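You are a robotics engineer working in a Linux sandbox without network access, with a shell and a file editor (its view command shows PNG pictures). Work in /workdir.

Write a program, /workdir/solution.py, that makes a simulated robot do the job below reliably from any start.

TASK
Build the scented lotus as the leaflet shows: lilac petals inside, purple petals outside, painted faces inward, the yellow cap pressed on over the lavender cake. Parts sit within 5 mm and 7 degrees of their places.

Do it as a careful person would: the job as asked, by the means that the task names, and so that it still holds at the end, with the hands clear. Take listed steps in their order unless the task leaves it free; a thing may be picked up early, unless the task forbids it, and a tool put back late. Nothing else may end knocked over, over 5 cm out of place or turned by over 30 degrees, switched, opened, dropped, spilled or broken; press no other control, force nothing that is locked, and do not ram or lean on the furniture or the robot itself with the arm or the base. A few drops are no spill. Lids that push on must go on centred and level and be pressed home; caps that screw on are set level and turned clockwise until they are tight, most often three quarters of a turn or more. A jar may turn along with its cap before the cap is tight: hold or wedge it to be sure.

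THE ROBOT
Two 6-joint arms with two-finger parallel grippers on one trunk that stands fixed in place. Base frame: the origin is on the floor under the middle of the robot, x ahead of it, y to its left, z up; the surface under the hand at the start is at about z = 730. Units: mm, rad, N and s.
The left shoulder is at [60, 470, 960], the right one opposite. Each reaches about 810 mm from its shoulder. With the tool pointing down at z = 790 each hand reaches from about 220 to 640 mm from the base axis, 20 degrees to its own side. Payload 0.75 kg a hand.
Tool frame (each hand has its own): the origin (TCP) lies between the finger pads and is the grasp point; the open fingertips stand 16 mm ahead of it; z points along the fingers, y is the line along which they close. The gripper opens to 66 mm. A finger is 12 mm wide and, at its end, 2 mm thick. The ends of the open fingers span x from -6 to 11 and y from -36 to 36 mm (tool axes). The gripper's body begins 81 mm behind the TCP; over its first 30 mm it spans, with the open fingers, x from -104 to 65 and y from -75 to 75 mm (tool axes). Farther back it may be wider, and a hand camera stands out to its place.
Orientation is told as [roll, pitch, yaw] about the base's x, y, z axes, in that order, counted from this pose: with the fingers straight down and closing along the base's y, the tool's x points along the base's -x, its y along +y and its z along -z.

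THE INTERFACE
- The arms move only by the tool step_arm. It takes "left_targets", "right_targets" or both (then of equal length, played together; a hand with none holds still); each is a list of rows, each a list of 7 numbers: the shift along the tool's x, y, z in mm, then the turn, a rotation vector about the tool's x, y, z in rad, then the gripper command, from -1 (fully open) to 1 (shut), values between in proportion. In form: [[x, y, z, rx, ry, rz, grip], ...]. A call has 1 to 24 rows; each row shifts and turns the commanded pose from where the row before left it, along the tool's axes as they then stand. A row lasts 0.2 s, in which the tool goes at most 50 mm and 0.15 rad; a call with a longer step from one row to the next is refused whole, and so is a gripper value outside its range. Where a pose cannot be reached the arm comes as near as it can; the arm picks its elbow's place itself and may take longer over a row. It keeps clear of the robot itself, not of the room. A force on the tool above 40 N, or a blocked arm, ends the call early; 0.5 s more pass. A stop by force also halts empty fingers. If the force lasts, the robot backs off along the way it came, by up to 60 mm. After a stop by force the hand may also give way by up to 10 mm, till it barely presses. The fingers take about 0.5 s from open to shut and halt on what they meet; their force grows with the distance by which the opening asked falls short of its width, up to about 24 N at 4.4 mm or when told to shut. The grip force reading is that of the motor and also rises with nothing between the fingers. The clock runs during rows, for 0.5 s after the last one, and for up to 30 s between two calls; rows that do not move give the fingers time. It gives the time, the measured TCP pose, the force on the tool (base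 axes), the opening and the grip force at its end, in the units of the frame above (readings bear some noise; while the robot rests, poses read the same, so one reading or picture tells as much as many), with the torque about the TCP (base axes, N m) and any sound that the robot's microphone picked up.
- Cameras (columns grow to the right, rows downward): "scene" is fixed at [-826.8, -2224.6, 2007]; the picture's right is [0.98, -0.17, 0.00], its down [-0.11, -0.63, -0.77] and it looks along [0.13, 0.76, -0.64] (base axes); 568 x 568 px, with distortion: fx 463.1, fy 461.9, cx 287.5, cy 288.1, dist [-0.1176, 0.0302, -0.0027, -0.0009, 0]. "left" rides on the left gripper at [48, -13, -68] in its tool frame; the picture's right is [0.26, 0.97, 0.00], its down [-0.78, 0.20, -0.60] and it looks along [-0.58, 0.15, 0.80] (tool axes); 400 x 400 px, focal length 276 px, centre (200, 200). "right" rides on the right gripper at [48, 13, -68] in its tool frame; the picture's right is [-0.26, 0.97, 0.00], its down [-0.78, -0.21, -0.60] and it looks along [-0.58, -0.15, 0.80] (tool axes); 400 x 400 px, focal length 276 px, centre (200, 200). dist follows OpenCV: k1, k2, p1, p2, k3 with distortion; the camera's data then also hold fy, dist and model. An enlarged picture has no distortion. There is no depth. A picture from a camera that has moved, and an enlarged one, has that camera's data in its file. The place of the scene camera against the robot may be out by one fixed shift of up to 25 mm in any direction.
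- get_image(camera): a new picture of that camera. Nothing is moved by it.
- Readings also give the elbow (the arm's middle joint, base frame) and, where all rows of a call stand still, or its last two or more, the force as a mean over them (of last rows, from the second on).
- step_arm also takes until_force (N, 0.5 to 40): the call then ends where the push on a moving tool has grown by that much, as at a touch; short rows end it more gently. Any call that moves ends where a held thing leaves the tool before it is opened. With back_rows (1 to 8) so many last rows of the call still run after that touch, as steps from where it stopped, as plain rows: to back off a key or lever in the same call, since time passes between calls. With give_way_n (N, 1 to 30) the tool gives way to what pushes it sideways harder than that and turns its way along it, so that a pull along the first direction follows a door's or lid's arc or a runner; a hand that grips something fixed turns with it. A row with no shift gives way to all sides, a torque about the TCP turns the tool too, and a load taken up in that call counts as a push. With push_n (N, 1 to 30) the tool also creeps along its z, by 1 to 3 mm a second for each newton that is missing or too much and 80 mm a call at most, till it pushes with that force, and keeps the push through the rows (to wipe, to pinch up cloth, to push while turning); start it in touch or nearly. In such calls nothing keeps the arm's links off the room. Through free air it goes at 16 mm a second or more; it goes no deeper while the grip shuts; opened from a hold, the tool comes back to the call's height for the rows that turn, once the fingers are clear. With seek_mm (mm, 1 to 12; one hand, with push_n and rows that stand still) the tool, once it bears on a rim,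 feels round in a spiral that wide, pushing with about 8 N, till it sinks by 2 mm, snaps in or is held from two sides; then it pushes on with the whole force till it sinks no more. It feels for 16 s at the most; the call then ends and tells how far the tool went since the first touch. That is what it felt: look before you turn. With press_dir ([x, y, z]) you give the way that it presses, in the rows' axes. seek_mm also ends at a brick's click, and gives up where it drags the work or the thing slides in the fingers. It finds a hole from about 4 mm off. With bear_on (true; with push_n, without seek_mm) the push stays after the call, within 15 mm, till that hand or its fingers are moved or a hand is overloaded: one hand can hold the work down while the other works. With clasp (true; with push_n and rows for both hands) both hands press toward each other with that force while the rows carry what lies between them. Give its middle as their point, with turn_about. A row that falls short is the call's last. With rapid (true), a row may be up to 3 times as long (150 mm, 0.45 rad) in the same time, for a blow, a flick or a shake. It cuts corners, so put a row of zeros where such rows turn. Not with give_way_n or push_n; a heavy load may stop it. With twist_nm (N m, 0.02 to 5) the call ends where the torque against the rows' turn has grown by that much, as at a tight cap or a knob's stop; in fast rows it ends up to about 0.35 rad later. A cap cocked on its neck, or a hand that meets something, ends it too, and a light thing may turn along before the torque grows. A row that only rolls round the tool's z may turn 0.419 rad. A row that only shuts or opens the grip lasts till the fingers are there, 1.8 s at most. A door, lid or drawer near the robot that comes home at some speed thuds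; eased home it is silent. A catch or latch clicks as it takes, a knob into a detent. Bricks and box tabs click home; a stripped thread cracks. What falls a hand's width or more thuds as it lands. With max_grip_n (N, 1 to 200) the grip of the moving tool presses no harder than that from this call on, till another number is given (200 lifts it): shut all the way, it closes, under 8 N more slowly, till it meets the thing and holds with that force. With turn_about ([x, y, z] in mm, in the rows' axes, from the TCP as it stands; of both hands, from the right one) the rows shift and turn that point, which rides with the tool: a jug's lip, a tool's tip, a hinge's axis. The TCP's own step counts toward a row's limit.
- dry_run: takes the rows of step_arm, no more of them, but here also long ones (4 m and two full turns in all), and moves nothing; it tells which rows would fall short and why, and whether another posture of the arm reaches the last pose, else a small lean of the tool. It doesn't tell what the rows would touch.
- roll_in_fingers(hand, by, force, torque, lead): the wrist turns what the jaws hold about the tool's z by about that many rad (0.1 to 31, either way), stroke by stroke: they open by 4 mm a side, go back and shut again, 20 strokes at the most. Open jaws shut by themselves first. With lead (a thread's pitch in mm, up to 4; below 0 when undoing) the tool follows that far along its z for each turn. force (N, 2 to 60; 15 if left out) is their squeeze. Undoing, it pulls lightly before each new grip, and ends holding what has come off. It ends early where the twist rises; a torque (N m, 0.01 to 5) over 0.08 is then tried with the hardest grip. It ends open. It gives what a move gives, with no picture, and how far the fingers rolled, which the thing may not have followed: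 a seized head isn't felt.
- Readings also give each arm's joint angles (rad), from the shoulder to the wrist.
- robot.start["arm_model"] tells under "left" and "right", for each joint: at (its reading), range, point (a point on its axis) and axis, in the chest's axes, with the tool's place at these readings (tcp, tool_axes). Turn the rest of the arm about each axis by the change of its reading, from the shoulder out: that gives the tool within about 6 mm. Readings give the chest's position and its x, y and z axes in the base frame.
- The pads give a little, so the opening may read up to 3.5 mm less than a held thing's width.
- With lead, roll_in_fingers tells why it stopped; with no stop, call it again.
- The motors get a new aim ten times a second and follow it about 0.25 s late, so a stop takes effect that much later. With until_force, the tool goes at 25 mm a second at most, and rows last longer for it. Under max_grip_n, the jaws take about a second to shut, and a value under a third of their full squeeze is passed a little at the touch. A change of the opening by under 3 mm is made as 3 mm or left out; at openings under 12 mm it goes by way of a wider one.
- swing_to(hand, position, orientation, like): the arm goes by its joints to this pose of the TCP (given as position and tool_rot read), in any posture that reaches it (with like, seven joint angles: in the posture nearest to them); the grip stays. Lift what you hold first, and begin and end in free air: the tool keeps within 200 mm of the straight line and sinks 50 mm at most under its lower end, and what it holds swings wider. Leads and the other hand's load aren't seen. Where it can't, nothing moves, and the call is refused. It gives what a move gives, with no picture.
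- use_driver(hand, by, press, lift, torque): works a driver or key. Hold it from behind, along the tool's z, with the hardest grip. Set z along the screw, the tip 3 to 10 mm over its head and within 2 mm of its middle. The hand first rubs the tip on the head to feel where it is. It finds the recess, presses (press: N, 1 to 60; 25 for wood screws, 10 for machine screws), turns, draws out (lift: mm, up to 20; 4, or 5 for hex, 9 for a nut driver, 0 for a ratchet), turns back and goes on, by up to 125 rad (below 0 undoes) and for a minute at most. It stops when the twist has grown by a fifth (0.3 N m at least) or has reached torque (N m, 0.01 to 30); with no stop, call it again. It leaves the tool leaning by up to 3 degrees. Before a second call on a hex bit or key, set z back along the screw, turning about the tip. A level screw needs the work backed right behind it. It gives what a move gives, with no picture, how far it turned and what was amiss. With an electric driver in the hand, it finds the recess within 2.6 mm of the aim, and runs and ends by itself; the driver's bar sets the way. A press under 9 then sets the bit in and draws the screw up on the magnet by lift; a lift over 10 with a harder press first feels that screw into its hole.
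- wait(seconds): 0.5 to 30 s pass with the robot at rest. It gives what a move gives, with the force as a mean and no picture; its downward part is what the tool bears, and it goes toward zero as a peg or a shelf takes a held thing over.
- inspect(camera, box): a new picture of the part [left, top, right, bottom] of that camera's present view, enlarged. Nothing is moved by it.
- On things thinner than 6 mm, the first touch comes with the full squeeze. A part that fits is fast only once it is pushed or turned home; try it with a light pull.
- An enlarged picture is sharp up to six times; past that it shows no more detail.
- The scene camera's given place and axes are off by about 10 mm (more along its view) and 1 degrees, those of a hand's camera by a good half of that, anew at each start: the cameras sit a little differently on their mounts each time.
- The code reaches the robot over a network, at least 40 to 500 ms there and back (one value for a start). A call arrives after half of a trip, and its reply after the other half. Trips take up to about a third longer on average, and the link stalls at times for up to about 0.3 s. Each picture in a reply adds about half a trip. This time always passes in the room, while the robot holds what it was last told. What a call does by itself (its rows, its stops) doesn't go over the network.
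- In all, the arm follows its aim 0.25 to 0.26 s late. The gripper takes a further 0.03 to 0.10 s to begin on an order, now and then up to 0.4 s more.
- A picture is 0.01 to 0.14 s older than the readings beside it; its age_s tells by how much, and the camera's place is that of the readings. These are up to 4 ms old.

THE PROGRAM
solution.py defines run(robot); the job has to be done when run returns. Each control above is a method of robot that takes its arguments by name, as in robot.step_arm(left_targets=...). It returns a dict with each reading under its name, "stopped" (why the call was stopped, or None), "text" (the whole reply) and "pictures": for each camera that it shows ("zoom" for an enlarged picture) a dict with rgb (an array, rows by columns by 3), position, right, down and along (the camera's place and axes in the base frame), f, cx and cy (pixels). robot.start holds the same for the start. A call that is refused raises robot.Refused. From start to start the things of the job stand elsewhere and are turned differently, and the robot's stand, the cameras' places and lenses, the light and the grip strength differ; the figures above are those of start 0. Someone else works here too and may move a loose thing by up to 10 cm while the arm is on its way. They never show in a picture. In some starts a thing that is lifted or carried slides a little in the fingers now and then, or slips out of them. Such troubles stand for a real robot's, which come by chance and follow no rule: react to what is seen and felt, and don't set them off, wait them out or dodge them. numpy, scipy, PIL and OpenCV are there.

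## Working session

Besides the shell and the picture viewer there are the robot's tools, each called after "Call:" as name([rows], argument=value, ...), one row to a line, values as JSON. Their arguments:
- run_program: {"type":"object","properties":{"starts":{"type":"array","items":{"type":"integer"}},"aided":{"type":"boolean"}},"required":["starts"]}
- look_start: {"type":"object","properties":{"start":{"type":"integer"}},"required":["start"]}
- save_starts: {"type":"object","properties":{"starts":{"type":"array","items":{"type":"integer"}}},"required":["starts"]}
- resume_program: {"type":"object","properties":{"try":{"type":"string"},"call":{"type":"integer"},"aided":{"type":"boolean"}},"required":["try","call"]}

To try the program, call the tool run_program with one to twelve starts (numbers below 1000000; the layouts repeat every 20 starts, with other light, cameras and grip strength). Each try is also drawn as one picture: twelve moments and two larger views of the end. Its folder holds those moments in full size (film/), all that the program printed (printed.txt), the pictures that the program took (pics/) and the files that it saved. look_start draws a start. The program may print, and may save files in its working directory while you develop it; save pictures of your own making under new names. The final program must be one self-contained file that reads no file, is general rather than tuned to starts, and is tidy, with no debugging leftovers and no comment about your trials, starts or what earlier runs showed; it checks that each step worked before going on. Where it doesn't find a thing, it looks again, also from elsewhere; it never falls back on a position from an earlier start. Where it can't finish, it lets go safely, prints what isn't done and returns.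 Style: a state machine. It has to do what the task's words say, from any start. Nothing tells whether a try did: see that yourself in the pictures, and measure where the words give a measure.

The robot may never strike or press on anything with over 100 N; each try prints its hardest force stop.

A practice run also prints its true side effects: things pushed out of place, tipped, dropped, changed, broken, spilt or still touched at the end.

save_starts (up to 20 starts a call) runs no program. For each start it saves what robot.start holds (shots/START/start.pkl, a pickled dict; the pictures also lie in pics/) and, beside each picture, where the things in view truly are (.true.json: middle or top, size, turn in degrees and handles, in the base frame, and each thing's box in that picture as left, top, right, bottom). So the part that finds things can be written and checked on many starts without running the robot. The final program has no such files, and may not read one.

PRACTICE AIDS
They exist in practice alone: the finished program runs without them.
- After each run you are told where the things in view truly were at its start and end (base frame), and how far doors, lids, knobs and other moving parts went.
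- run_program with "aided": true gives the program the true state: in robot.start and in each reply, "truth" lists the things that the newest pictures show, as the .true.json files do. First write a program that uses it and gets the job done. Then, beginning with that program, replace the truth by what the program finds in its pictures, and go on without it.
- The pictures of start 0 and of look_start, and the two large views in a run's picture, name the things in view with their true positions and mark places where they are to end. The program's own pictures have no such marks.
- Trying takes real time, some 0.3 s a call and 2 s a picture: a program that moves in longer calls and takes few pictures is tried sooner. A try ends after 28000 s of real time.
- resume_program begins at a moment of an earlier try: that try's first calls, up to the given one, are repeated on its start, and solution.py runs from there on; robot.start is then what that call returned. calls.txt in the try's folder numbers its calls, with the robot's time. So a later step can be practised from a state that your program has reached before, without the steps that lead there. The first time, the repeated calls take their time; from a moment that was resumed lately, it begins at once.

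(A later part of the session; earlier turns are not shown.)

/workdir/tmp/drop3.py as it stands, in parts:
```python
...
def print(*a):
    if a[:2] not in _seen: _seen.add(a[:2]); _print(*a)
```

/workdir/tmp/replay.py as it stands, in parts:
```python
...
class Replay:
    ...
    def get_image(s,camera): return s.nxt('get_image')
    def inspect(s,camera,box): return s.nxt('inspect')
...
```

```bash
cd /workdir && wc -l src/* && cat src/j_job.py
```

```text
   161 src/a_geo.py
   165 src/b_vis.py
   226 src/c_parts.py
    90 src/d_rig.py
   375 src/e_arm.py
   172 src/f_cell.py
   124 src/g_find.py
   302 src/h_plan.py
   242 src/i_sense.py
   725 src/j_job.py
    68 src/x_dbg.py
  2650 total


# ----------------------------------------------------------- state machine

MOST_LEAN = {LILAC: rad(2.6), PURPLE: rad(1.5)}
STATIONS = [  # target against the base (x, y to the arm's side), and azimuth, elevation and distance of the camera
    [(-70, 270, 185, 70, 420), (-150, 220, 165, 62, 340), (-40, 300, 145, 55, 420), (10, 280, 225, 52, 400)],
    [(-150, 80, 140, 75, 380), (-130, 260, 205, 60, 330), (-100, 470, 190, 75, 400), (80, 450, 160, 55, 400),
     (0, 300, 170, 45, 350), (90, 180, 130, 60, 400)],
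]


class Job:
    """Each state is a method that does one thing, checks it and returns the next state."""

    def __init__(self, robot):
        self.cell = Cell(robot)
        self.visits = Counter()
        self.arm = self.cell.arms["left"]
        self.part = self.grasp = self.goal = self.held = self.origin = None
        self.home, self.turned, self.turn_left, self.axle = None, 0.0, 0.0, 55.0
        self.sequences = {}
        self.shots, self.decoys, self.askew, self.put_off = [], [], [], []
        self.last_seen = self.trouble = None
        self.reviewed = False
        self.lookout = NONE     # the direction from which the other hand's camera watches the held part
        self.blind_looks = []   # the lookouts that have failed to show it
        self.aside = np.zeros(2)

    def run(self):
        state = self.calibrate
        while state:
            if self.count(state, 1) > 16:
                state = self.stop if self.trouble else self.give_up
            log("STATE", state.__name__)
            try:
                state = state()
            except (Setback, self.cell.robot.Refused, np.linalg.LinAlgError) as setback:
                log("SETBACK", setback)
                print("Setback:", str(setback)[:110])
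                state = self.recover

    def count(self, state, more=0):
        """How often a state has been entered with this many parts built in."""
        key = state.__name__, len(self.cell.built()), self.trouble
        self.visits[key] += more
        return self.visits[key]

    @property
    def handling(self):
        return HANDLING[self.part.model]

    @property
    def is_round(self):
        return self.part.model in SEATS

    @property
    def travel(self):
        return self.handling.travel if self.goal.holder is None else Holder.TOP - Holder.SEAT[2, 3]

    def rest(self, arm):
        if np.abs(arm.resting - arm.q).max() > 0.05:
            self.arm, acting = arm, self.arm
            arm.go(arm.resting)
            self.arm = acting

    def engage(self, arm, opening=WIDE_OPEN):
        """Makes an empty arm the acting one, with the other out of its way."""
        self.rest(arm.other)
        self.arm = arm
        arm.anchor()
        if abs(arm.opening - opening) > 3:
            arm.set_opening(opening)
        return arm

    def free_arms(self, point):
        arms = [arm for arm in self.cell.arms.values() if arm.load is None]
        return sorted(arms, key=lambda arm: np.linalg.norm(SHOULDER[arm.hand] - point))

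    # ----- what comes next

    def choose(self):
        cell = self.cell
        if cell.base is None:
            return self.calibrate
        if cell.base_lost:
            return self.find_base
        if self.held is not None:
            return self.carry if len(self.blind_looks) < 4 else self.lay_aside
        if self.trouble:
            return self.stop
        model = next((part.model for part in cell.parts if not part.fitted), None)
        if model is None and not self.reviewed:
            return self.review
        if model is None:
            return self.straighten if self.askew and self.count(self.review) < 4 else self.stop
        for part in cell.loose(model):
            if part.seat is not None and any(np.allclose(part.seat, seat) for seat in proper_seats(model)):
                self.part = part
                return self.check
        if self.last_seen is not None:
            return self.look_near
        if cell.missing() and self.count(self.survey) < (2 if cell.loose(model) else 4):
            return self.survey
        if not cell.loose(model):
            return self.give_up
        cell.unseen, self.reviewed = 0.0, False
        self.part = min(cell.loose(model), key=self.precedence)
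        if self.is_round:
            self.goal = Goal(SEATS[model], cell.base)
            return self.examine
        seat, turn_wanted = next(step for step in self.sequence(model) if not cell.is_taken(step[0], cell.built()))
        self.goal, self.turn_left = Goal(seat, cell.base), turn_wanted - self.base_turn()
        return self.plan if self.part.holder is None else self.turn_base

    def precedence(self, part):
        """Petals that are out of their holders come first, then the nearest; those put off come last."""
        return part in self.put_off, part.holder is not None, np.linalg.norm(self.cell.pose(part)[:2, 3])

    def sequence(self, model):
        """The seats for one kind of petal, each with the turn of the base that brings it to hand."""
        if model not in self.sequences:
            middle = np.mean([self.cell.pose(part)[:3, 3] for part in self.cell.loose(model)], 0)
            towards = heading(min(SHOULDER.values(), key=lambda s: np.linalg.norm(s - middle)) - self.home[:3, 3])
            handy = min(range(model is PURPLE, 10, 2), key=lambda k: abs(wrap(heading(self.home[:, 0]) + rad(36) * k - towards)))
            steps = range(5) if model is LILAC else reversed(range(5))
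            self.sequences[model] = [(PETAL_SEATS[(handy + 2 * step) % 10], -rad(72) * step) for step in steps]
        return self.sequences[model]

    def base_turn(self):
        """How far the base stands turned from its first pose, whole turns included."""
        self.turned += wrap(heading(self.cell.base[:, 0]) - heading(self.home[:, 0]) - self.turned)
        return self.turned

    def plan(self):
        cell, part = self.cell, self.part
        if self.is_round:
            plan = plan_across(cell, part, part.place, [self.goal])
        elif part.holder is None and part.seat is None:
            plan = plan_across(cell, part, part.place, holder_goals(cell, part))
        else:
            plan = plan_by_faces(cell, part, [self.goal])
            if not plan and part.seat is None:
                plan = plan_by_faces(cell, part, parking_goals(cell, part))
        if not plan and part not in self.put_off and len(cell.loose(part.model)) > 1:
            self.put_off.append(part)
            return self.choose
        if not plan:
            return self.make_room
        self.grasp, self.goal = plan
        log("grasp", self.grasp.arm.hand, self.grasp.grip[:3, 2], self.grasp.cost, self.grasp.opening, self.goal.target[:3, 3])
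        return self.approach

    def make_room(self):
        """Parks in an outer socket the petal that stands nearest to a part that no arm can get at."""
        cell, spot = self.cell, apply(self.cell.pose(self.part), self.part.model.middle)
        standing = [part for part in cell.parts if part.holder is not None and part is not self.part]
        near = [(np.linalg.norm((part.place[:3, 3] - spot)[:2]), part) for part in standing]
        distance, petal = min(near, key=lambda entry: entry[0], default=(np.inf, None))
        plan = distance < 140 and plan_by_faces(cell, petal, parking_goals(cell, petal)[::2])
        if not plan:
            if self.is_round:
                self.doubt(self.part, spot)
            raise Setback(f"no arm can get at the {self.part.model.name}")
        self.part, (self.grasp, self.goal) = petal, plan
        return self.approach

    # ----- getting to know the scene

    def shoot(self, arm):
        self.shots.append((arm, arm.q, arm.opening, self.cell.robot.get_image(camera=arm.hand)["pictures"][arm.hand]))
        return self.views()[-1]

    def views(self):
        return [arm.view(picture, q, opening) for arm, q, opening, picture in self.shots]

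    def calibrate(self):
        cell = self.cell
        for arm in cell.arms.values():
            self.arm = arm
            arm.anchor()
            arm.draw_in()
            if self.count(self.calibrate) > 1:
                ahead = np.array([450, -SIDE[arm.hand] * 60 * self.count(self.calibrate), TABLE])
                arm.face(ahead, [(np.pi, rad(70), d) for d in (420, 360)])
            self.shoot(arm)
            calibrate_mount(arm, self.shots[-1][3])
        centre, score = spot_base(self.views(), cell.rig.level)
        if score < 0.2:
            raise Setback("the base is not in view")
        self.shots = []
        cell.lay_out(centre)
        for arm in cell.arms.values():
            self.arm, towards, sightings = arm, heading(SHOULDER[arm.hand] - centre), 0
            for aside, elevation, distance in ((0, 68, 300), (45, 55, 340), (-40, 60, 320), (20, 50, 300), (-20, 75, 340)):
                sides = [(towards + rad(aside * f), rad(elevation - e), distance + 4 * e) for f in (1, 0.7, 0.4) for e in (0, 8, 14)]
                if sightings < 3 and arm.face(centre + 25 * Z, sides) is not None:
                    self.shoot(arm)
                    if arm.hand not in cell.rig.mounts:
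                        calibrate_mount(arm, self.shots[-1][3])
                    if calibrate_on_base(arm, self.views()[-1]):
                        centre, sightings = cell.rig.base()[:3, 3], sightings + 1
            self.rest(arm)
            if sightings < 2:
                raise Setback(f"the {arm.hand} camera does not make out the base")
        cell.base = self.home = cell.rig.base()
        for arm in cell.arms.values():
            arm.tone = board_tone([view for view, shot in zip(self.views(), self.shots) if shot[0] is arm], cell.base)
        cell.lay_out(cell.base[:3, 3])
        return self.survey

    def survey(self):
        """Looks over both halves of the board, from other sides each time."""
        cell, tries = self.cell, self.count(self.survey) - 1
        cell.unseen = PETAL_HEIGHT if len(cell.holders) < PETAL_COUNT else 0.0
        for arm in cell.arms.values():
            side = -SIDE[self.engage(arm).hand]
            for x, y, azimuth, elevation, distance in STATIONS[tries % 2]:
                around = side * rad(azimuth + 20 * (tries // 2))
                sides = [(around, rad(elevation - e), distance - d) for e in (0, 6, 12) for d in (0, 40, 80)]
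                if arm.face(self.home[:3, 3] + [x, side * y, 35], sides) is not None:
                    self.shoot(arm)
        self.take_stock(floor_grid(self.home[:3, 3] - 70 * X, (260, 620)), (15,), 0.3)
        return self.choose

    def look_near(self):
        """Looks for a part round the place where it was last."""
        cell, spot, self.last_seen = self.cell, self.last_seen * [1, 1, 0] + self.cell.rig.level * Z, None
        arm, ways = self.engage(self.free_arms(spot)[0]), []
        sides = arm.vantages(spot[None] + 20 * Z, cell.screen(), (72, 60, 50), (380, 320))
        for _ in range(3):
            way = arm.face(spot + 20 * Z, apart(sides, ways, 28))
            if way is not None:
                ways.append(way)
                self.shoot(arm)
        grid = floor_grid(spot, (200, 200))
        self.take_stock(grid[grid[:, 0, 0] < self.home[0, 3] + 190], (8, 22, 42), 0.45)
        return self.choose

    def take_stock(self, grid, heights, least):
        """Gives a place to each missing part that the pictures taken show."""
        cell, views = self.cell, self.views()
        for part in cell.missing() if views and grid.size else ():
            if part.model in SEATS:
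                found = [(score - 0.25 * sum(np.linalg.norm(point - decoy) < 30 for decoy in self.decoys), point)
                         for score, point in round_candidates(views, part.model, grid, heights)]
                score, point = max(found, key=lambda f: f[0], default=(0, None))
                log("found", part.model.name, *found)
                if score > least:
                    part.place = shift(*point - part.model.middle)
        if views and grid.size and any(part.model not in SEATS for part in cell.missing()):
            for model, pose in find_petals(cell, views, grid):
                cell.add_petal(model, pose)
            for part in {part.model: part for part in cell.missing() if part.model not in SEATS}.values():
                part.place = find_fallen(cell, views, part.model, grid)
        log("parts", *[(p.model.name[:3], p.place[:3, 3].round(), round(heading(p.place[:, 0]) * 57)) for p in cell.parts if p.place is not None])
        if all(part.model in SEATS for part in cell.missing()) or cell.built():
            self.shots = []

    def lose(self, part, where):
        part.place = part.holder = part.seat = None
        self.last_seen, self.shots = where, []

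    def doubt(self, part, where):
        """Gives a part up for lost and makes the next search wary of the place where it seemed to be."""
        self.decoys.append(where)
        self.lose(part, where)

    def find_base(self):
        """Looks for the base afresh; of the five ways in which it fits, the petals built in tell the right one."""
        cell = self.cell
        arms = self.free_arms(cell.base[:3, 3])
        tries, acting = self.count(self.find_base) - 1, self.arm
        arm = self.engage(arms[tries % len(arms)])
        middle = cell.base[:3, 3] + 30 * Z
        sides = arm.vantages(middle[None], lambda points, eye: np.zeros(1), (72, 60, 50), (400, 340))
        if arm.face(middle, sides[tries // 2 % 5:]) is not None:
            view = arm.look()
            fit = search_base(view, cell.rig.level)
            if fit is not None:
                cell.base = level_pose(max((same_way(fit.pose, cell.base) @ turn(Z, rad(72) * k) for k in range(5)),
                                           key=lambda pose: petal_agreement(cell, view, pose)), cell.rig.level)
                sight_base(cell, [view], loose=8)
        if self.held is not None:
            self.rest(arm)
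            self.arm = acting
        return self.choose

    def examine(self):
        """Looks closely at a round part from two sides to learn how it stands or lies."""
        cell, part, model = self.cell, self.part, self.part.model
        middle, ways, wide, close = apply(cell.pose(part), model.middle), [], [], []
        arm, ball = self.engage(self.free_arms(middle)[0]), 1.3 * model.radius * np.vstack([np.eye(3), -np.eye(3)[:2]])
        for _ in range(2):
            sides = arm.vantages(middle + ball, cell.screen([part]), (62, 48, 76, 36), (200, 260, 330, 400))
            way = arm.face(middle, apart(sides, ways, 35))
            if way is None:
                break
            ways.append(way)
            wide.append(arm.look())
            heights = (middle[2] - cell.rig.level,) if len(wide) == 1 else range(3, 64, 6)
< truncated lines 314-449 >
...ef holding(self, slack=np.inf):
        """Whether something is between the fingers; a part that has slid may be held where it is narrower."""
        return max(self.grasp.width - slack, 1.2) < self.grasp.arm.opening < self.grasp.width + 4

    # ----- putting it in

    def tool_over(self, height):
        """The tool pose at which the held part stands so high over its goal."""
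        goal, aside = self.goal, self.aside * np.clip((height - self.travel + 8) / 5, 0, 1)
        target = lifted(goal.target, height) if goal.base is None else goal.target @ shift(*aside, height)
        if self.is_round:
            planned = target @ self.grasp.put @ self.grasp.grip @ self.held
            target = frame(rotation(swing(planned[:3, 2], target[:3, 2])) @ planned[:3, :3], target[:3, 3])
        return target @ inverse(self.held)

    def hover(self):
        return self.tool_over(self.travel + 16)

    def offset(self):
        """The held part's pose against its goal."""
        return inverse(self.goal.target) @ self.arm.pose @ self.held

    def carry(self):
        self.arm = arm = self.grasp.arm
        self.rest(arm.other)
        self.lookout, self.aside = NONE, np.zeros(2)
        if self.goal.on_base:
            self.goal.base = self.cell.base
        q = arm.joints_for(self.hover())
        path = None if q is None else arm.route(q)
        if path is None:
            return self.put_away
        arm.play(path)
        return self.post_lookout if self.grasp.by_faces else self.align

    def post_lookout(self):
        """The own camera sees a petal that is held by its faces edge-on, so the other hand's camera comes to see its face."""
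        arm, pose = self.arm, self.arm.pose @ self.held
        blade = apply(pose, self.part.model.points[self.part.model.points[:, 2] < self.handling.hold])
        sides = arm.other.vantages(blade, self.cell.screen(extra=[arm.body]), (45, 33, 57), (300, 360, 250), pose[:3, 0])
        self.arm = arm.other
        self.arm.anchor()
        way = self.arm.face(blade.mean(0), sorted(sides[:45], key=lambda side: not apart([side], self.blind_looks, 20)))
        self.lookout = NONE if way is None else way
        log("lookout", way is not None, unit(self.arm.camera[:3, 3] - blade.mean(0)), unit(self.arm.camera[:3, 3] - blade.mean(0)) @ pose[:3, 0])
        self.arm = arm
        return self.align

    def measure(self):
        """Sights the held part and, in the same pictures, the base."""
        cell, arm, model, goal = self.cell, self.arm, self.part.model, self.goal
        pose, bodies, edge_on = arm.pose @ self.held, [], []
        views = own = [arm.look(), arm.zoom(apply(pose, np.array(list(product((-20, 20), (-20, 20), (-12, 28))))))]
        if goal.on_base:
            goal.base = sight_base(cell, own, [(model, pose)])
            bodies = [(BASE, goal.base)]
        elif goal.holder is not None:
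            goal.base = sight_holder(cell, own, goal.holder, [(model, pose)])
            bodies = [(HOLDER, goal.base)]
        if self.lookout.any():
            views, edge_on = [arm.other.zoom(np.vstack([apply(pose, model.points), base_outline(goal.base)]))], own
            fit = fit_base(cell, views, [(model, pose), arm.body])
            if fit.match > 0.5:
                views[0].pose = goal.base @ inverse(fit.pose) @ views[0].pose
            bodies.append(arm.body)
        held = sight_held(arm, views, model, self.held, cell.screen(extra=bodies), edge_on) if self.holding() else None
        if held is None:
            self.blind_looks.append(self.lookout)
            raise Setback(f"the {model.name} does not show in the hand")
        self.held, arm.load = held, apply(held, model.points)

    def aim_aside(self):
        """A petal's foot that meets the rim is shed the way the arm yields, so it is aimed to that side's opposite."""
        axes = self.goal.target[:3, :3]
        yielding = axes.T @ self.arm.compliance(self.held[:3, 3]) @ axes[:, 2]
        return -np.clip(2 * yielding[:2] / yielding[2], -1, 1) * (1.2, 0.9) * (1, 1.7, 0.4, 1.3)[self.count(self.back_off) % 4]

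    def align(self):
        self.measure()
        self.aside = self.aside if self.is_round else self.aim_aside()
        move = gap(self.arm.pose @ self.held, self.hover() @ self.held)
        log("offset", self.offset()[:3, 3], move[3:] * 57)
        if self.arm.joints_for(self.tool_over(0)) is None:
            return self.put_away
        if np.linalg.norm(move[:3]) > 8 or np.linalg.norm(move[3:]) > rad(4):
            self.arm.slide(self.hover(), 5)
            return self.align
        return self.set_down if self.goal.base is None else self.enter

    def lower(self, *heights, force=0.0):
        """Takes the held part through these heights over its goal; tells the height that it has reached."""
        arm, target = self.arm, self.goal.target
        stops = [arm.pose, *(self.tool_over(height) for height in heights)]
        lines = [arm.line(a, b, 5.5) for a, b in zip(stops, stops[1:])]
        if None in lines:
            raise Setback(f"the {arm.hand} arm cannot reach the place of the {self.part.model.name}")
        arm.follow(sum(lines, []), force=-force * target[:3, 2], point=self.held[:3, 3])
        log("lower", heights[-1], force, self.offset()[:3, 3], target[:3, :3].T @ self.cell.reading[arm.hand + "_wrist_force"], arm.opening, self.cell.reading.get("heard"))
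        return self.offset()[2, 3]

    def enter(self):
        travel = self.travel
        self.lower(travel + 10, travel + 4.5)
        self.arm.settle(self.tool_over(travel + 4.5), self.held[:3, 3], (1.2, 1.2, 3), 2)
        log("mouth", self.offset()[:3, 3])
        return self.back_off if self.lower(travel - 2.5, max(travel - 8, 0)) > 0.77 * travel else self.press

    def back_off(self):
        self.arm.slide(shift(*6 * self.goal.target[:3, 2]) @ self.arm.pose, 6)
        self.arm.slide(self.hover(), 6)
        return self.align if self.count(self.back_off) % 4 else self.put_away

    def press(self):
        model, handling = self.part.model, self.handling
        for force in range(0, handling.push + 1, 4):
            height = self.lower(-2 if handling.push else -0.5, force=force)
            if model is CAP and "snap" in self.cell.reading.get("heard", ""):
                break
            if height > self.travel * 0.6 and force or np.hypot(*self.offset()[:2, 3]) > 7:
                return self.back_off
        if model not in (CAKE, CAP):
            self.measure()
            log("pressed", self.offset()[:3, 3], self.offset()[:3, 2] * 57)
            if not is_home(model, self.offset(), 1 if model is CUP else 1.4):
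                return self.back_off
        return self.release

    def set_down(self):
        self.lower(6, -1.5)
        return self.release

    def put_away(self):
        """Gets rid of a part that cannot be fitted as it is held, so that it can be taken anew."""
        cell, arm, part, (place, tool, _) = self.cell, self.grasp.arm, self.part, self.origin
        self.arm = arm
        if self.grasp.by_faces:
            room = arm.room(alone=True)
            costs = [(posture_cost(room, [arm.joints_for(goal.target @ shift(0, 0, z) @ inverse(self.held)) for z in (25, 40)]) +
                      3 * np.allclose(goal.seat, self.goal.seat), goal) for goal in parking_goals(cell, part)]
            cost, self.goal = min(costs, key=lambda entry: entry[0], default=(np.inf, self.goal))
            return self.carry if cost < np.inf else self.lay_aside
        tool = lifted(tool, apply(place, part.model.points)[:, 2].min() - apply(tool, arm.load)[:, 2].min())
        arm.go(arm.joints_for(lifted(tool, 30)))
        arm.slide(tool, 4)
        self.goal = Goal(tool @ self.held)
        return self.release

    def lay_aside(self):
        """Lets go of the held part on a free spot of the board, where it is then looked for anew."""
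        arm, room = self.grasp.arm, self.grasp.arm.room()
        points = apply(arm.pose, arm.load)
        lowest = np.r_[points.mean(0)[:2], points[:, 2].min()]
        for spot in free_spots(self.cell, self.part):
            q = arm.joints_near(shift(*spot + 50 * Z - lowest) @ arm.pose, spot + 60 * Z)
            if q is not None and room(q) > 15:
                arm.go(q)
                arm.lay_down()
                self.held = None
                self.lose(self.part, spot)
                return self.choose
        raise Setback(f"there is no room to lay the {self.part.model.name} down")

    def release(self):
        arm, part, goal = self.arm, self.part, self.goal
        arm.relax()
        arm.set_opening(min(arm.opening + self.handling.let_go, self.grasp.opening))
        arm.load = self.held = None
        goal.assign(part)
        way_out = 90 * goal.target[:3, 2] if self.grasp.by_faces else 40 * Z if self.is_round else -50 * arm.pose[:3, 2]
        arm.slide(shift(*way_out) @ arm.pose, 10, PAD)
        return self.choose

    # ----- checking

    def check(self):
        """Looks at a part in its seat, if in doubt from a second side; one that is not home is taken anew."""
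        cell, part, model = self.cell, self.part, self.part.model
        pose, panorama, ways = cell.pose(part), Panorama(cell), []
        points = apply(pose, model.points[model.points[:, 2] > self.handling.travel])
        distances, normal = ((220, 280), None) if self.is_round else ((280, 340), pose[:3, 0])
        for arm in [self.arm] * 2 + [self.arm.other] * 2:
            sides = apart(arm.vantages(points, cell.screen([part]), (50, 40, 62), distances, normal), ways, 35)
            way = self.engage(arm).face(points.mean(0), sides) if len(ways) < 2 else None
            if way is not None:
                ways.append(way)
                panorama.add(arm, np.vstack([points, pose[:3, 3]]))
                fit, error = sight_seated(cell, panorama.views, part, panorama.base)
                part.fitted = fit.match > 0.5 and is_home(model, error)
            if part.fitted:
                self.put_off = []
                return self.choose
        if not ways:
            raise Setback(f"no camera can get a view of the {model.name}")
        if fit.match > 0.5:
            part.seat = part.seat @ error
        else:
            self.lose(part, pose[:3, 3])
        raise Setback(f"the {model.name} does not sit home")

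    def review(self):
        """Looks at the whole flower from both sides; what does not plainly sit home is checked closely."""
        cell, doubtful, panorama = self.cell, self.cell.parts[2:], Panorama(self.cell)
        outline = np.vstack([apply(cell.pose(part), part.model.points) for part in cell.parts])
        for skip, arm in product((1, 2), cell.arms.values()):
            sides = arm.vantages(outline, cell.screen(cell.parts), (58, 48), (400, 350))
            if (doubtful or len(panorama.views) < 4) and self.engage(arm).face(outline.mean(0), sides[skip:]) is not None:
                panorama.add(arm, outline)
                for part in list(doubtful):
                    fit, error = sight_seated(cell, panorama.views[:2], part, panorama.base)
                    if fit.match > 0.55 and fit.count > 60 and is_home(part.model, error):
                        doubtful.remove(part)
        if not panorama.views:
            raise Setback("no camera can get a view of the flower")
        leans = [(part, sight_lean(cell, panorama.views[1::2], part, panorama.base)) for part in cell.parts if part.model not in SEATS]
        self.askew = [(part, lean) for part, lean in leans if abs(lean) > MOST_LEAN[part.model]]
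        for part in doubtful:
            part.fitted = False
        self.reviewed = True
        return self.choose

    def straighten(self):
        """Takes a petal that leans to one side by its tip and sets it straight."""
        self.part, lean = self.askew.pop()
        self.reviewed = bool(self.askew)
        self.grasp = grasp = plan_by_tip(self.cell, self.part)
        if grasp is None:
            raise Setback(f"no arm can get at the leaning {self.part.model.name}")
        arm, seat = self.engage(grasp.arm, grasp.opening), self.cell.pose(self.part)
        tool = seat @ about(10 * Z, lean * X) @ grasp.grip
        log("tip", arm.hand, lean * 57, grasp.cost, tool[:3, 2])
        arm.go(arm.joints_for(tool @ shift(0, 0, -60)))
        arm.slide(tool, 10)
        arm.settle(tool, PAD, (2.5, 1.5, 2.5))
        arm.shut(self.handling.squeeze)
        if not self.holding():
            raise Setback(f"the {self.part.model.name} is not between the fingers")
        straight = seat @ shift(0, 0, -0.5) @ about(10 * Z, -lean * X) @ inverse(seat) @ arm.pose
        arm.slide(straight, 3)
        arm.settle(straight, PAD, (1, 3, 1), 2)
        log("straight", gap(straight, arm.pose) * [1, 1, 1, 57, 57, 57], arm.opening)
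        arm.set_opening(grasp.opening)
        arm.slide(arm.pose @ shift(0, 0, -60), 10, PAD)
        return self.choose

    # ----- setbacks and the end

    def recover(self):
        """Backs the acting arm out, after sorting out whether it still holds its part."""
        arm, part = self.arm, self.part
        arm.anchor()
        if self.held is not None and not self.holding():
            at = (self.grasp.arm.pose @ self.held)[:3, 3]
            self.grasp.arm.load = self.held = None
            if self.goal.base is not None and np.linalg.norm(at - self.goal.target[:3, 3]) < self.travel:
                self.goal.assign(part)
            elif np.linalg.norm(at - self.origin[0][:3, 3]) < 18:
                part.place, part.holder, part.seat = self.origin[2]
            else:
                self.lose(part, at)
        way_out = -70 * arm.pose[:3, 2]
        if arm.load is not None:
            way_out = 30 * ((arm.pose @ self.held)[:3, 2] if self.grasp.by_faces else Z)
        elif arm.opening < WIDE_OPEN - 3:
            arm.set_opening(min(arm.opening + 12, WIDE_OPEN))
        if arm.room()(arm.q) < 50:
            arm.follow(arm.line(arm.pose, shift(*way_out) @ arm.pose, 8, PAD) or [arm.q])
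        return self.choose

    def give_up(self):
        """Puts down what is in the hand before the job is broken off."""
        self.trouble = "broken off"
        return self.stop if self.held is None else self.put_away

    def stop(self):
        cell = self.cell
        undone = [f"a {part.model.name} is not built in" for part in cell.parts if not part.fitted]
        undone += [f"a {part.model.name} leans to one side" for part, _ in self.askew]
        for arm in cell.arms.values():
            try:
                if arm.load is not None:
                    arm.lay_down()
                self.rest(arm)
            except Setback as setback:
                print(f"The {arm.hand} arm is not clear: {setback}")
        print("Not done: " + "; ".join(undone) if undone else "The lotus is built.")


def run(robot):
    Job(robot).run()
```

View /workdir/runs/069_start342/film.png

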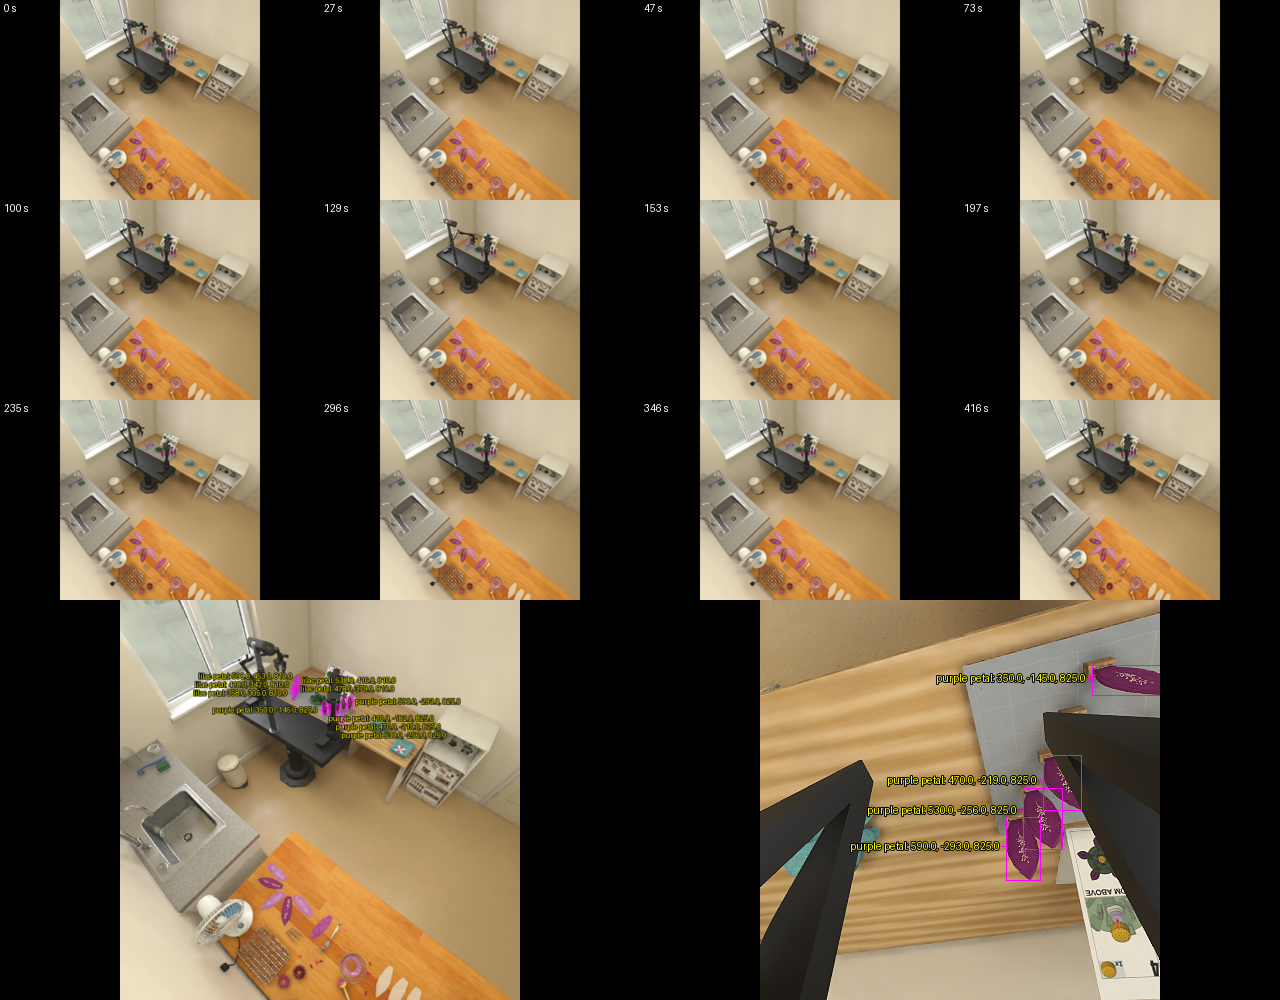

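```bash
cd /workdir && sed -n 312,452p src/j_job.py
```

```text
        if model is CAKE and part.place[2, 2] < 0:
            part.place = part.place @ about(model.middle, np.pi * Y)
        log("examined", apply(part.place, model.middle), part.place[:3, 2], middle)
        if is_home(model, inverse(self.goal.target) @ part.place) and self.count(self.examine) % 2 == 0:
            part.place, part.seat = None, self.goal.seat
            return self.check
        return self.plan

    # ----- turning the base

    def turn_base(self):
        """Brings the next seat to hand, and the base back to its place if it has strayed."""
        cell, at_hand = self.cell, abs(self.turn_left) < rad(12)
        strayed = np.linalg.norm((cell.base - self.home)[:2, 3])
        if at_hand and (strayed < 25 or self.count(self.turn_base) > 5):
            return self.plan
        handles = [k for k in range(1, 10, 2) if not cell.is_taken(PETAL_SEATS[k], cell.riders())]
        strokes = base_strokes(cell, handles, self.home[:3, 3], self.turn_left, self.axle)
        strokes = [stroke for stroke in strokes if not at_hand or stroke.miss < strayed - 10]
        if not strokes:
            return self.plan
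        stroke, arm = strokes[0], self.engage(strokes[0].arm, SOCKET_OPENING)
        log("stroke", arm.hand, stroke.grip[:3, 2], stroke.grip[:3, 0], stroke.cost)
        arm.go(arm.joints_for(cell.base @ stroke.grip @ shift(0, 0, -40)))
        planned = cell.base
        seen = sight_base(cell, [arm.look()])
        arm.slide(seen @ stroke.grip, 8)
        arm.settle(seen @ stroke.grip, PAD, (1.5, 2.5, 2.5))
        cell.base_lost = True
        arm.shut(200)
        width = arm.opening
        if abs(width - 2 * BASE.HALF_SOCKET[1]) > 3:
            raise Setback("the socket is not between the fingers")
        grip, correction = inverse(seen) @ arm.pose, seen @ inverse(planned)
        for leg in stroke.legs:
            way = (leg[-1] @ grip)[:3, 3] - (leg[-2] @ grip)[:3, 3]
            drag = BASE_DRAG * unit(way) * min(1, np.linalg.norm(way)) * (leg is stroke.legs[0] or leg is stroke.legs[-1])
            path = [arm.joints_near(correction @ pose @ grip, apply(pose @ grip, PAD)) for pose in leg]
            if any(q is None for q in path):
                break
            arm.follow(path, force=drag - BASE_PRESS * Z, point=PAD)
            cell.base = level_pose(arm.pose @ inverse(grip), cell.rig.level)
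            log("leg", arm.opening, gap(correction @ leg[-1] @ grip, arm.pose) * [1, 1, 1, 57, 57, 57], cell.reading[arm.hand + "_wrist_force"], cell.reading[arm.hand + "_torque"])
            if abs(arm.opening - width) > 1.8:
                self.axle = min(self.axle + 10, 75)
                break
        arm.relax()
        arm.set_opening(SOCKET_OPENING)
        arm.slide(arm.pose @ shift(0, 0, -40), pivot=PAD)
        sight_base(cell, [arm.look()], loose=10)
        log("base now", gap(self.home, cell.base) * [1, 1, 1, 57.3, 57.3, 57.3])
        return self.choose

    # ----- taking a part

    def take_poses(self):
        """The tool's pose just clear of the part and its pose on the part."""
        arm, part, pose = self.arm, self.part, self.cell.pose(self.part)
        if not self.grasp.by_faces:
            tool = lifted(squared(part.model, pose) @ self.grasp.take @ self.grasp.grip, -1.0 * self.is_round)
            tool = arm.nearest(tool, apply(tool, PAD))
            return tool @ shift(0, 0, -45), tool
        foot, tool = apply(pose, 10 * Z), pose @ self.grasp.grip
        if part.holder is not None:
            tool = about(foot, 0.6 * swing(pose[:3, 2], Z)) @ tool
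        tool, over_tip = arm.nearest(tool, foot), apply(pose, (part.model.length + 20) * Z)
        return arm.nearest(shift(*over_tip - apply(tool, PAD)) @ tool, over_tip), tool

    def approach(self):
        part, cell = self.part, self.cell
        arm = self.engage(self.grasp.arm, self.grasp.opening)
        above = self.take_poses()[0]
        arm.go(arm.joints_for(arm.taking_in(above, cell.pose(part)[:3, 3]) if self.grasp.by_faces else above))
        if part.seat is not None:
            views = [arm.look()]
            fit, _ = sight_seated(cell, views, part, sight_base(cell, views))
            if fit.match < 0.5:
                self.lose(part, cell.pose(part)[:3, 3])
                raise Setback(f"the {part.model.name} is not in its socket")
            return self.take
        if part.holder is not None:
            fit, seat = sight_stand(cell, [arm.look()], part)
            cell.holders[part.holder] = level_pose(fit.pose, cell.rig.level) if fit.match > 0.55 else cell.holders[part.holder]
        else:
            fit, seat = sight_loose(cell, [arm.look(), arm.zoom(apply(part.place, part.model.points), 20)], part), np.eye(4)
        log("loose", fit.match, fit.count, gap(part.place, fit.pose @ seat) * [1, 1, 1, 57, 57, 57], apply(fit.pose @ seat, part.model.middle))
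        if fit.match < 0.55:
            self.lose(part, part.place[:3, 3])
            raise Setback(f"the {part.model.name} is not where it was")
        part.place = fit.pose @ seat
        return self.take

    def take(self):
        arm, part, grasp = self.arm, self.part, self.grasp
        above, tool = self.take_poses()
        if np.linalg.norm(apply(above, PAD) - apply(arm.pose, PAD)) > 3:
            arm.slide(above, 8, PAD)
        if self.is_round or grasp.by_faces:
            arm.slide(tool, 10, PAD)
            arm.settle(tool, PAD, (2, 2, 2))
        else:
            arm.slide(lifted(tool, 6), 10, PAD)
            arm.settle(lifted(tool, 6), PAD, (1.5, 1.5, 1.5))
            arm.follow(arm.between(arm.q, arm.joints_near(tool, apply(tool, PAD)), 2), force=-2 * Z, point=PAD)
            log("down", gap(tool, arm.pose) * [1, 1, 1, 57, 57, 57], self.cell.reading[arm.hand + "_wrist_force"])
        arm.shut(self.handling.squeeze)
        log("grip", arm.opening, self.cell.reading[arm.hand + "_grasp_force"])
        if not self.holding(slack=5):
            raise Setback(f"the {part.model.name} is not between the fingers")
        if grasp.by_faces:
            arm.untwist()
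        pose = self.cell.pose(part)
        self.held = inverse(grasp.grip) if grasp.by_faces else inverse(arm.pose) @ pose @ grasp.take
        self.held[1, 3], self.blind_looks = 0, []
        way_out = pose[:3, 2] if grasp.by_faces and part.holder is None else Z
        self.origin = pose, arm.pose, (part.place, part.holder, part.seat)
        arm.load, part.place, part.holder, part.seat = apply(self.held, part.model.points), None, None, None
        arm.slide(shift(*32 * way_out) @ arm.pose, 5, apply(self.held, 10 * Z))
        log("rose", (arm.pose @ self.held - self.origin[1] @ self.held)[:3, 3] @ way_out, self.cell.reading[arm.hand + "_torque"])
        if ((arm.pose - self.origin[1]) @ self.held)[:3, 3] @ way_out < 20:
            arm.slide(self.origin[1], 5, PAD)
            arm.set_opening(grasp.opening)
            raise Setback(f"the {part.model.name} sticks")
        return self.carry

    def holding(self, slack=np.inf):
        """Whether something is between the fingers; a part that has slid may be held where it is narrower."""
        return max(self.grasp.width - slack, 1.2) < self.grasp.arm.opening < self.grasp.width + 4

    # ----- putting it in

    def tool_over(self, height):
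        """The tool pose at which the held part stands so high over its goal."""
        goal, aside = self.goal, self.aside * np.clip((height - self.travel + 8) / 5, 0, 1)
        target = lifted(goal.target, height) if goal.base is None else goal.target @ shift(*aside, height)
        if self.is_round:
            planned = target @ self.grasp.put @ self.grasp.grip @ self.held
            target = frame(rotation(swing(planned[:3, 2], target[:3, 2])) @ planned[:3, :3], target[:3, 3])
        return target @ inverse(self.held)

    def hover(self):
```

```bash
cd /workdir && cp solution.py tmp/final_keep.py && cmp solution.py tmp/final_069.py && cat > solution.py <<'EOF'
def show(r, tag):
    t = r.get("truth") or []
    print(tag, r.get("heard"), r.get("left_position"), r.get("left_tool_rot"), r.get("left_grip_width"))
    for x in t:
        if "cup" in str(x.get("name", "")):
            print("   ", x)
def run(robot):
    print(robot.start["text"][:900])
    show(robot.start, "start")
    for cam in ("left", "right", "scene"):
        r = robot.get_image(camera=cam)
        show(r, cam)
    r = robot.inspect(camera="scene", box=[230, 80, 380, 230])
    show(r, "zoom")
    r = robot.wait(seconds=2)
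    print(r["text"][:300])
    for cam in ("left", "right", "scene"):
        r = robot.get_image(camera=cam)
        show(r, cam)
EOF
```

```text
(no output)
```

Call:
resume_program(try="069_start342", call=66, aided=true)

```text
start 342: the program ran to its end; ended at 146 s after 8 calls; force stops 0; side effects: none; picture: runs/070_start342/film.png
truly, at the start (base frame, mm): scent cup middle [506.0, 282.0, 752.0], turned 91.0 degrees; lavender cake middle [584.0, 333.0, 754.0], turned -136.0 degrees; lilac petal middle [358.0, 305.0, 810.0], turned -90.0 degrees; lilac petal middle [418.0, 342.0, 810.0], turned -90.0 degrees; lilac petal middle [478.0, 379.0, 810.0], turned -90.0 degrees; lilac petal middle [537.0, 416.0, 810.0], turned -90.0 degrees; lilac petal middle [598.0, 453.0, 810.0], turned -90.0 degrees; purple petal middle [351.0, -145.0, 825.0], turned -90.0 degrees; purple petal middle [411.0, -182.0, 825.0], turned -90.0 degrees; purple petal middle [471.0, -219.0, 825.0], turned -90.0 degrees; purple petal middle [531.0, -256.0, 825.0], turned -90.0 degrees; purple petal middle [591.0, -293.0, 825.0], turned -90.0 degrees; flower heart cap middle [472.0, -75.0, 754.0], turned 153.0 degrees; grey craft board middle [480.0, 80.0, 744.0], turned -90.0 degrees; lotus base middle [515.0, 80.0, 764.0], turned -90.0 degrees
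truly, at the end (base frame, mm): scent cup middle [141.0, 160.0, 59.0], turned 168.0 degrees; lavender cake middle [584.0, 333.0, 754.0], turned -136.0 degrees; lilac petal middle [358.0, 305.0, 810.0], turned -90.0 degrees; lilac petal middle [418.0, 342.0, 810.0], turned -90.0 degrees; lilac petal middle [478.0, 379.0, 810.0], turned -90.0 degrees; lilac petal middle [538.0, 416.0, 810.0], turned -90.0 degrees; lilac petal middle [598.0, 453.0, 810.0], turned -90.0 degrees; purple petal middle [350.0, -145.0, 825.0], turned -90.0 degrees; purple petal middle [410.0, -182.0, 825.0], turned -90.0 degrees; purple petal middle [470.0, -219.0, 825.0], turned -90.0 degrees; purple petal middle [530.0, -256.0, 825.0], turned -90.0 degrees; purple petal middle [590.0, -293.0, 825.0], turned -90.0 degrees; flower heart cap middle [472.0, -75.0, 754.0], turned 153.0 degrees; lotus base middle [515.0, 80.0, 764.0], turned -90.0 degrees; grey craft board middle [480.0, 80.0, 744.0], turned -90.0 degrees; scented lotus leaflet middle [793.0, 1.0, 863.0], turned -98.0 degrees
862.0]
left_tool_rot: [-0.005, 0.092, -2.454]
left_wrist_force: [-2.5, 2.4, -0.7]
left_torque: [-0.07, 0.01, -0.01]
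left_grip_width: 0.0
left_grasp_force: 0.1
left_joint angles: [0.663, 0.85, 0.0, 0.895, -0.094, 1.382, -1.775]
left_elbow: [268.9, 306.9, 1113.2]
right_position: [273.2, -322.2, 1093.6]
right_tool_rot: [0.026, -0.043, 0.028]
right_wrist_force: [1.5, 0.8, 0.9]
right_torque: [-0.08, 0.08, -0.04]
right_grip_width: 65.9
right_grasp_force: 0.0
right_joint angles: [0.606, -0.358, 0.0, 1.824, 0.0, 1.625, 0.576]
right_elbow: [19.9, -498.0, 1262.0]
left joints allow a turn about the tool's z of: [1.222, -4.712]
chest position: [-0.0, 0.1, 960.0]
chest axes: [[1.0, 0.0, 0.0], [0.0, 1.0, 0.0], [0.0, 0.0, 1.0]]
stopped in row 22 (left hand): the held thing left the tool; the commanded pose is now the measured one
start None [515.1, 137.9, 862.0] [-0.005, 0.092, -2.454] 0.0
    {'name': 'scent cup', 'centre': [379.0, 252.0, 760.0], 'size': [42.0, 42.0, 26.0], 'yaw': 163.0, 'tilt': 90, 'foot_top_z': [738.0, 782.0]}
left None None None None
    {'name': 'scent cup', 'centre': [371.0, 254.0, 760.0], 'size': [42.0, 42.0, 26.0], 'yaw': 162.0, 'tilt': 90, 'foot_top_z': [732.0, 788.0]}
right None None None None
    {'name': 'scent cup', 'centre': [359.0, 258.0, 760.0], 'size': [42.0, 42.0, 26.0], 'yaw': 162.0, 'tilt': 90, 'foot_top_z': [731.0, 789.0]}
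scene None None None None
    {'name': 'scent cup', 'centre': [348.0, 262.0, 760.0], 'size': [42.0, 42.0, 26.0], 'yaw': 162.0, 'tilt': 90, 'foot_top_z': [739.0, 781.0]}
zoom None None None None
    {'name': 'scent cup', 'centre': [337.0, 265.0, 760.0], 'size': [42.0, 42.0, 26.0], 'yaw': 162.0, 'tilt': 90, 'foot_top_z': [731.0, 789.0]}
time: 146.0
left_position: [515.2, 137.8, 862.1]
left_tool_rot: [-0.005, 0.092, -2.456]
left_wrist_force: [-1.2, 1.1, -0.4]
left_mean force: [-1.99, 1.44, -0.18]
left_torque: [-0.08, -0.03, 0.02]
left_grip_width: 0.0
left_grasp_force: 0.0
left_joint angles: [0.663, 0.85, 0.0, 0.895, -0.094, 1.382, -
left None None None None
    {'name': 'scent cup', 'centre': [141.0, 160.0, 59.0], 'size': [42.0, 42.0, 26.0], 'yaw': 168.0, 'tilt': 0, 'foot_top_z': [46.0, 72.0]}
right None None None None
    {'name': 'scent cup', 'centre': [141.0, 160.0, 59.0], 'size': [42.0, 42.0, 26.0], 'yaw': 168.0, 'tilt': 0, 'foot_top_z': [46.0, 72.0]}
scene None None None None
    {'name': 'scent cup', 'centre': [141.0, 160.0, 59.0], 'size': [42.0, 42.0, 26.0], 'yaw': 168.0, 'tilt': 0, 'foot_top_z': [46.0, 72.0]}
```

```bash
cd /workdir && cp tmp/final_keep.py solution.py && cmp solution.py tmp/final_069.py && echo restored; ls runs | wc -l; for f in runs/*/printed.txt; do if grep -q -i "left the tool\|does not show in the hand" $f; then echo "$(dirname $f | cut -d/ -f2) left:$(grep -c -i 'left the tool' $f) noshow:$(grep -c 'does not show in the hand' $f) | $(tail -1 $f | cut -c1-70)"; fi; done
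```

```text
restored
282
012_start1 left:1 noshow:0 | last: 132 == set_down scent cup t=313 built 0
012_start6 left:1 noshow:0 | last: 1583 grip 40.00 12.70 built 0
013_start0 left:1 noshow:0 | last: 171 socket grip 29.90 built 4
013_start1 left:1 noshow:0 | last: 50 == carry scent cup t=117 built 0
022_start109 left:1 noshow:0 | last: 496 == stop lavender cake t=1235 built 1
022_start14 left:1 noshow:0 | last: 435 == stop lilac petal t=801 built 3
023_start121 left:1 noshow:0 | last: 674 == stop purple petal t=1288 built 13
023_start127 left:0 noshow:1 | last: 720 == stop purple petal t=1382 built 13
025_start131 left:1 noshow:0 | last: 949 == stop purple petal t=1977 built 13
036_start184 left:0 noshow:1 | last: 220 == stop scent cup t=484 built 0
043_start207 left:1 noshow:0 | last: 745 == stop purple petal t=1488 built 13
045_start126 left:1 noshow:0 | last: 93 == stop lilac petal t=189 built 0
045_start127 left:0 noshow:17 | last: 338 == stop lilac petal t=746 built 0
049_start121 left:1 noshow:0 | last: 671 == stop purple petal t=1340 built 12
049_start123 left:0 noshow:1 | last: 656 == stop purple petal t=1482 built 12
051_start121 left:1 noshow:0 | last: 857 == stop purple petal t=1741 built 13
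051_start123 left:0 noshow:1 | last: 629 == stop purple petal t=1427 built 9
051_start125 left:0 noshow:1 | last: 756 == stop purple petal t=1466 built 13
052_start123 left:0 noshow:1 | last: 281 == stop purple petal t=1699 built 13
054_start217 left:1 noshow:0 | last: 802 == stop purple petal t=1596 built 13
054_start220 left:1 noshow:0 | last: 782 == stop purple petal t=1701 built 13
055_start233 left:1 noshow:0 | last: 692 == stop purple petal t=1356 built 13
056_start245 left:1 noshow:0 | last: 707 == stop purple petal t=1417 built 13
056_start257 left:1 noshow:1 | last: 862 == stop purple petal t=1746 built 13
059_start285 left:0 noshow:1 | The lotus is built.
060_start309 left:0 noshow:1 | The lotus is built.
060_start317 left:0 noshow:1 | The lotus is built.
066_start323 left:1 noshow:0 | last: 687 == stop purple petal t=1353 built 13
069_start342 left:1 noshow:0 | Not done: a scent cup is not built in; a lavender cake is not built in
070_start342 left:1 noshow:0 |     {'name': 'scent cup', 'centre': [141.0, 160.0, 59.0], 'size': [42.
```

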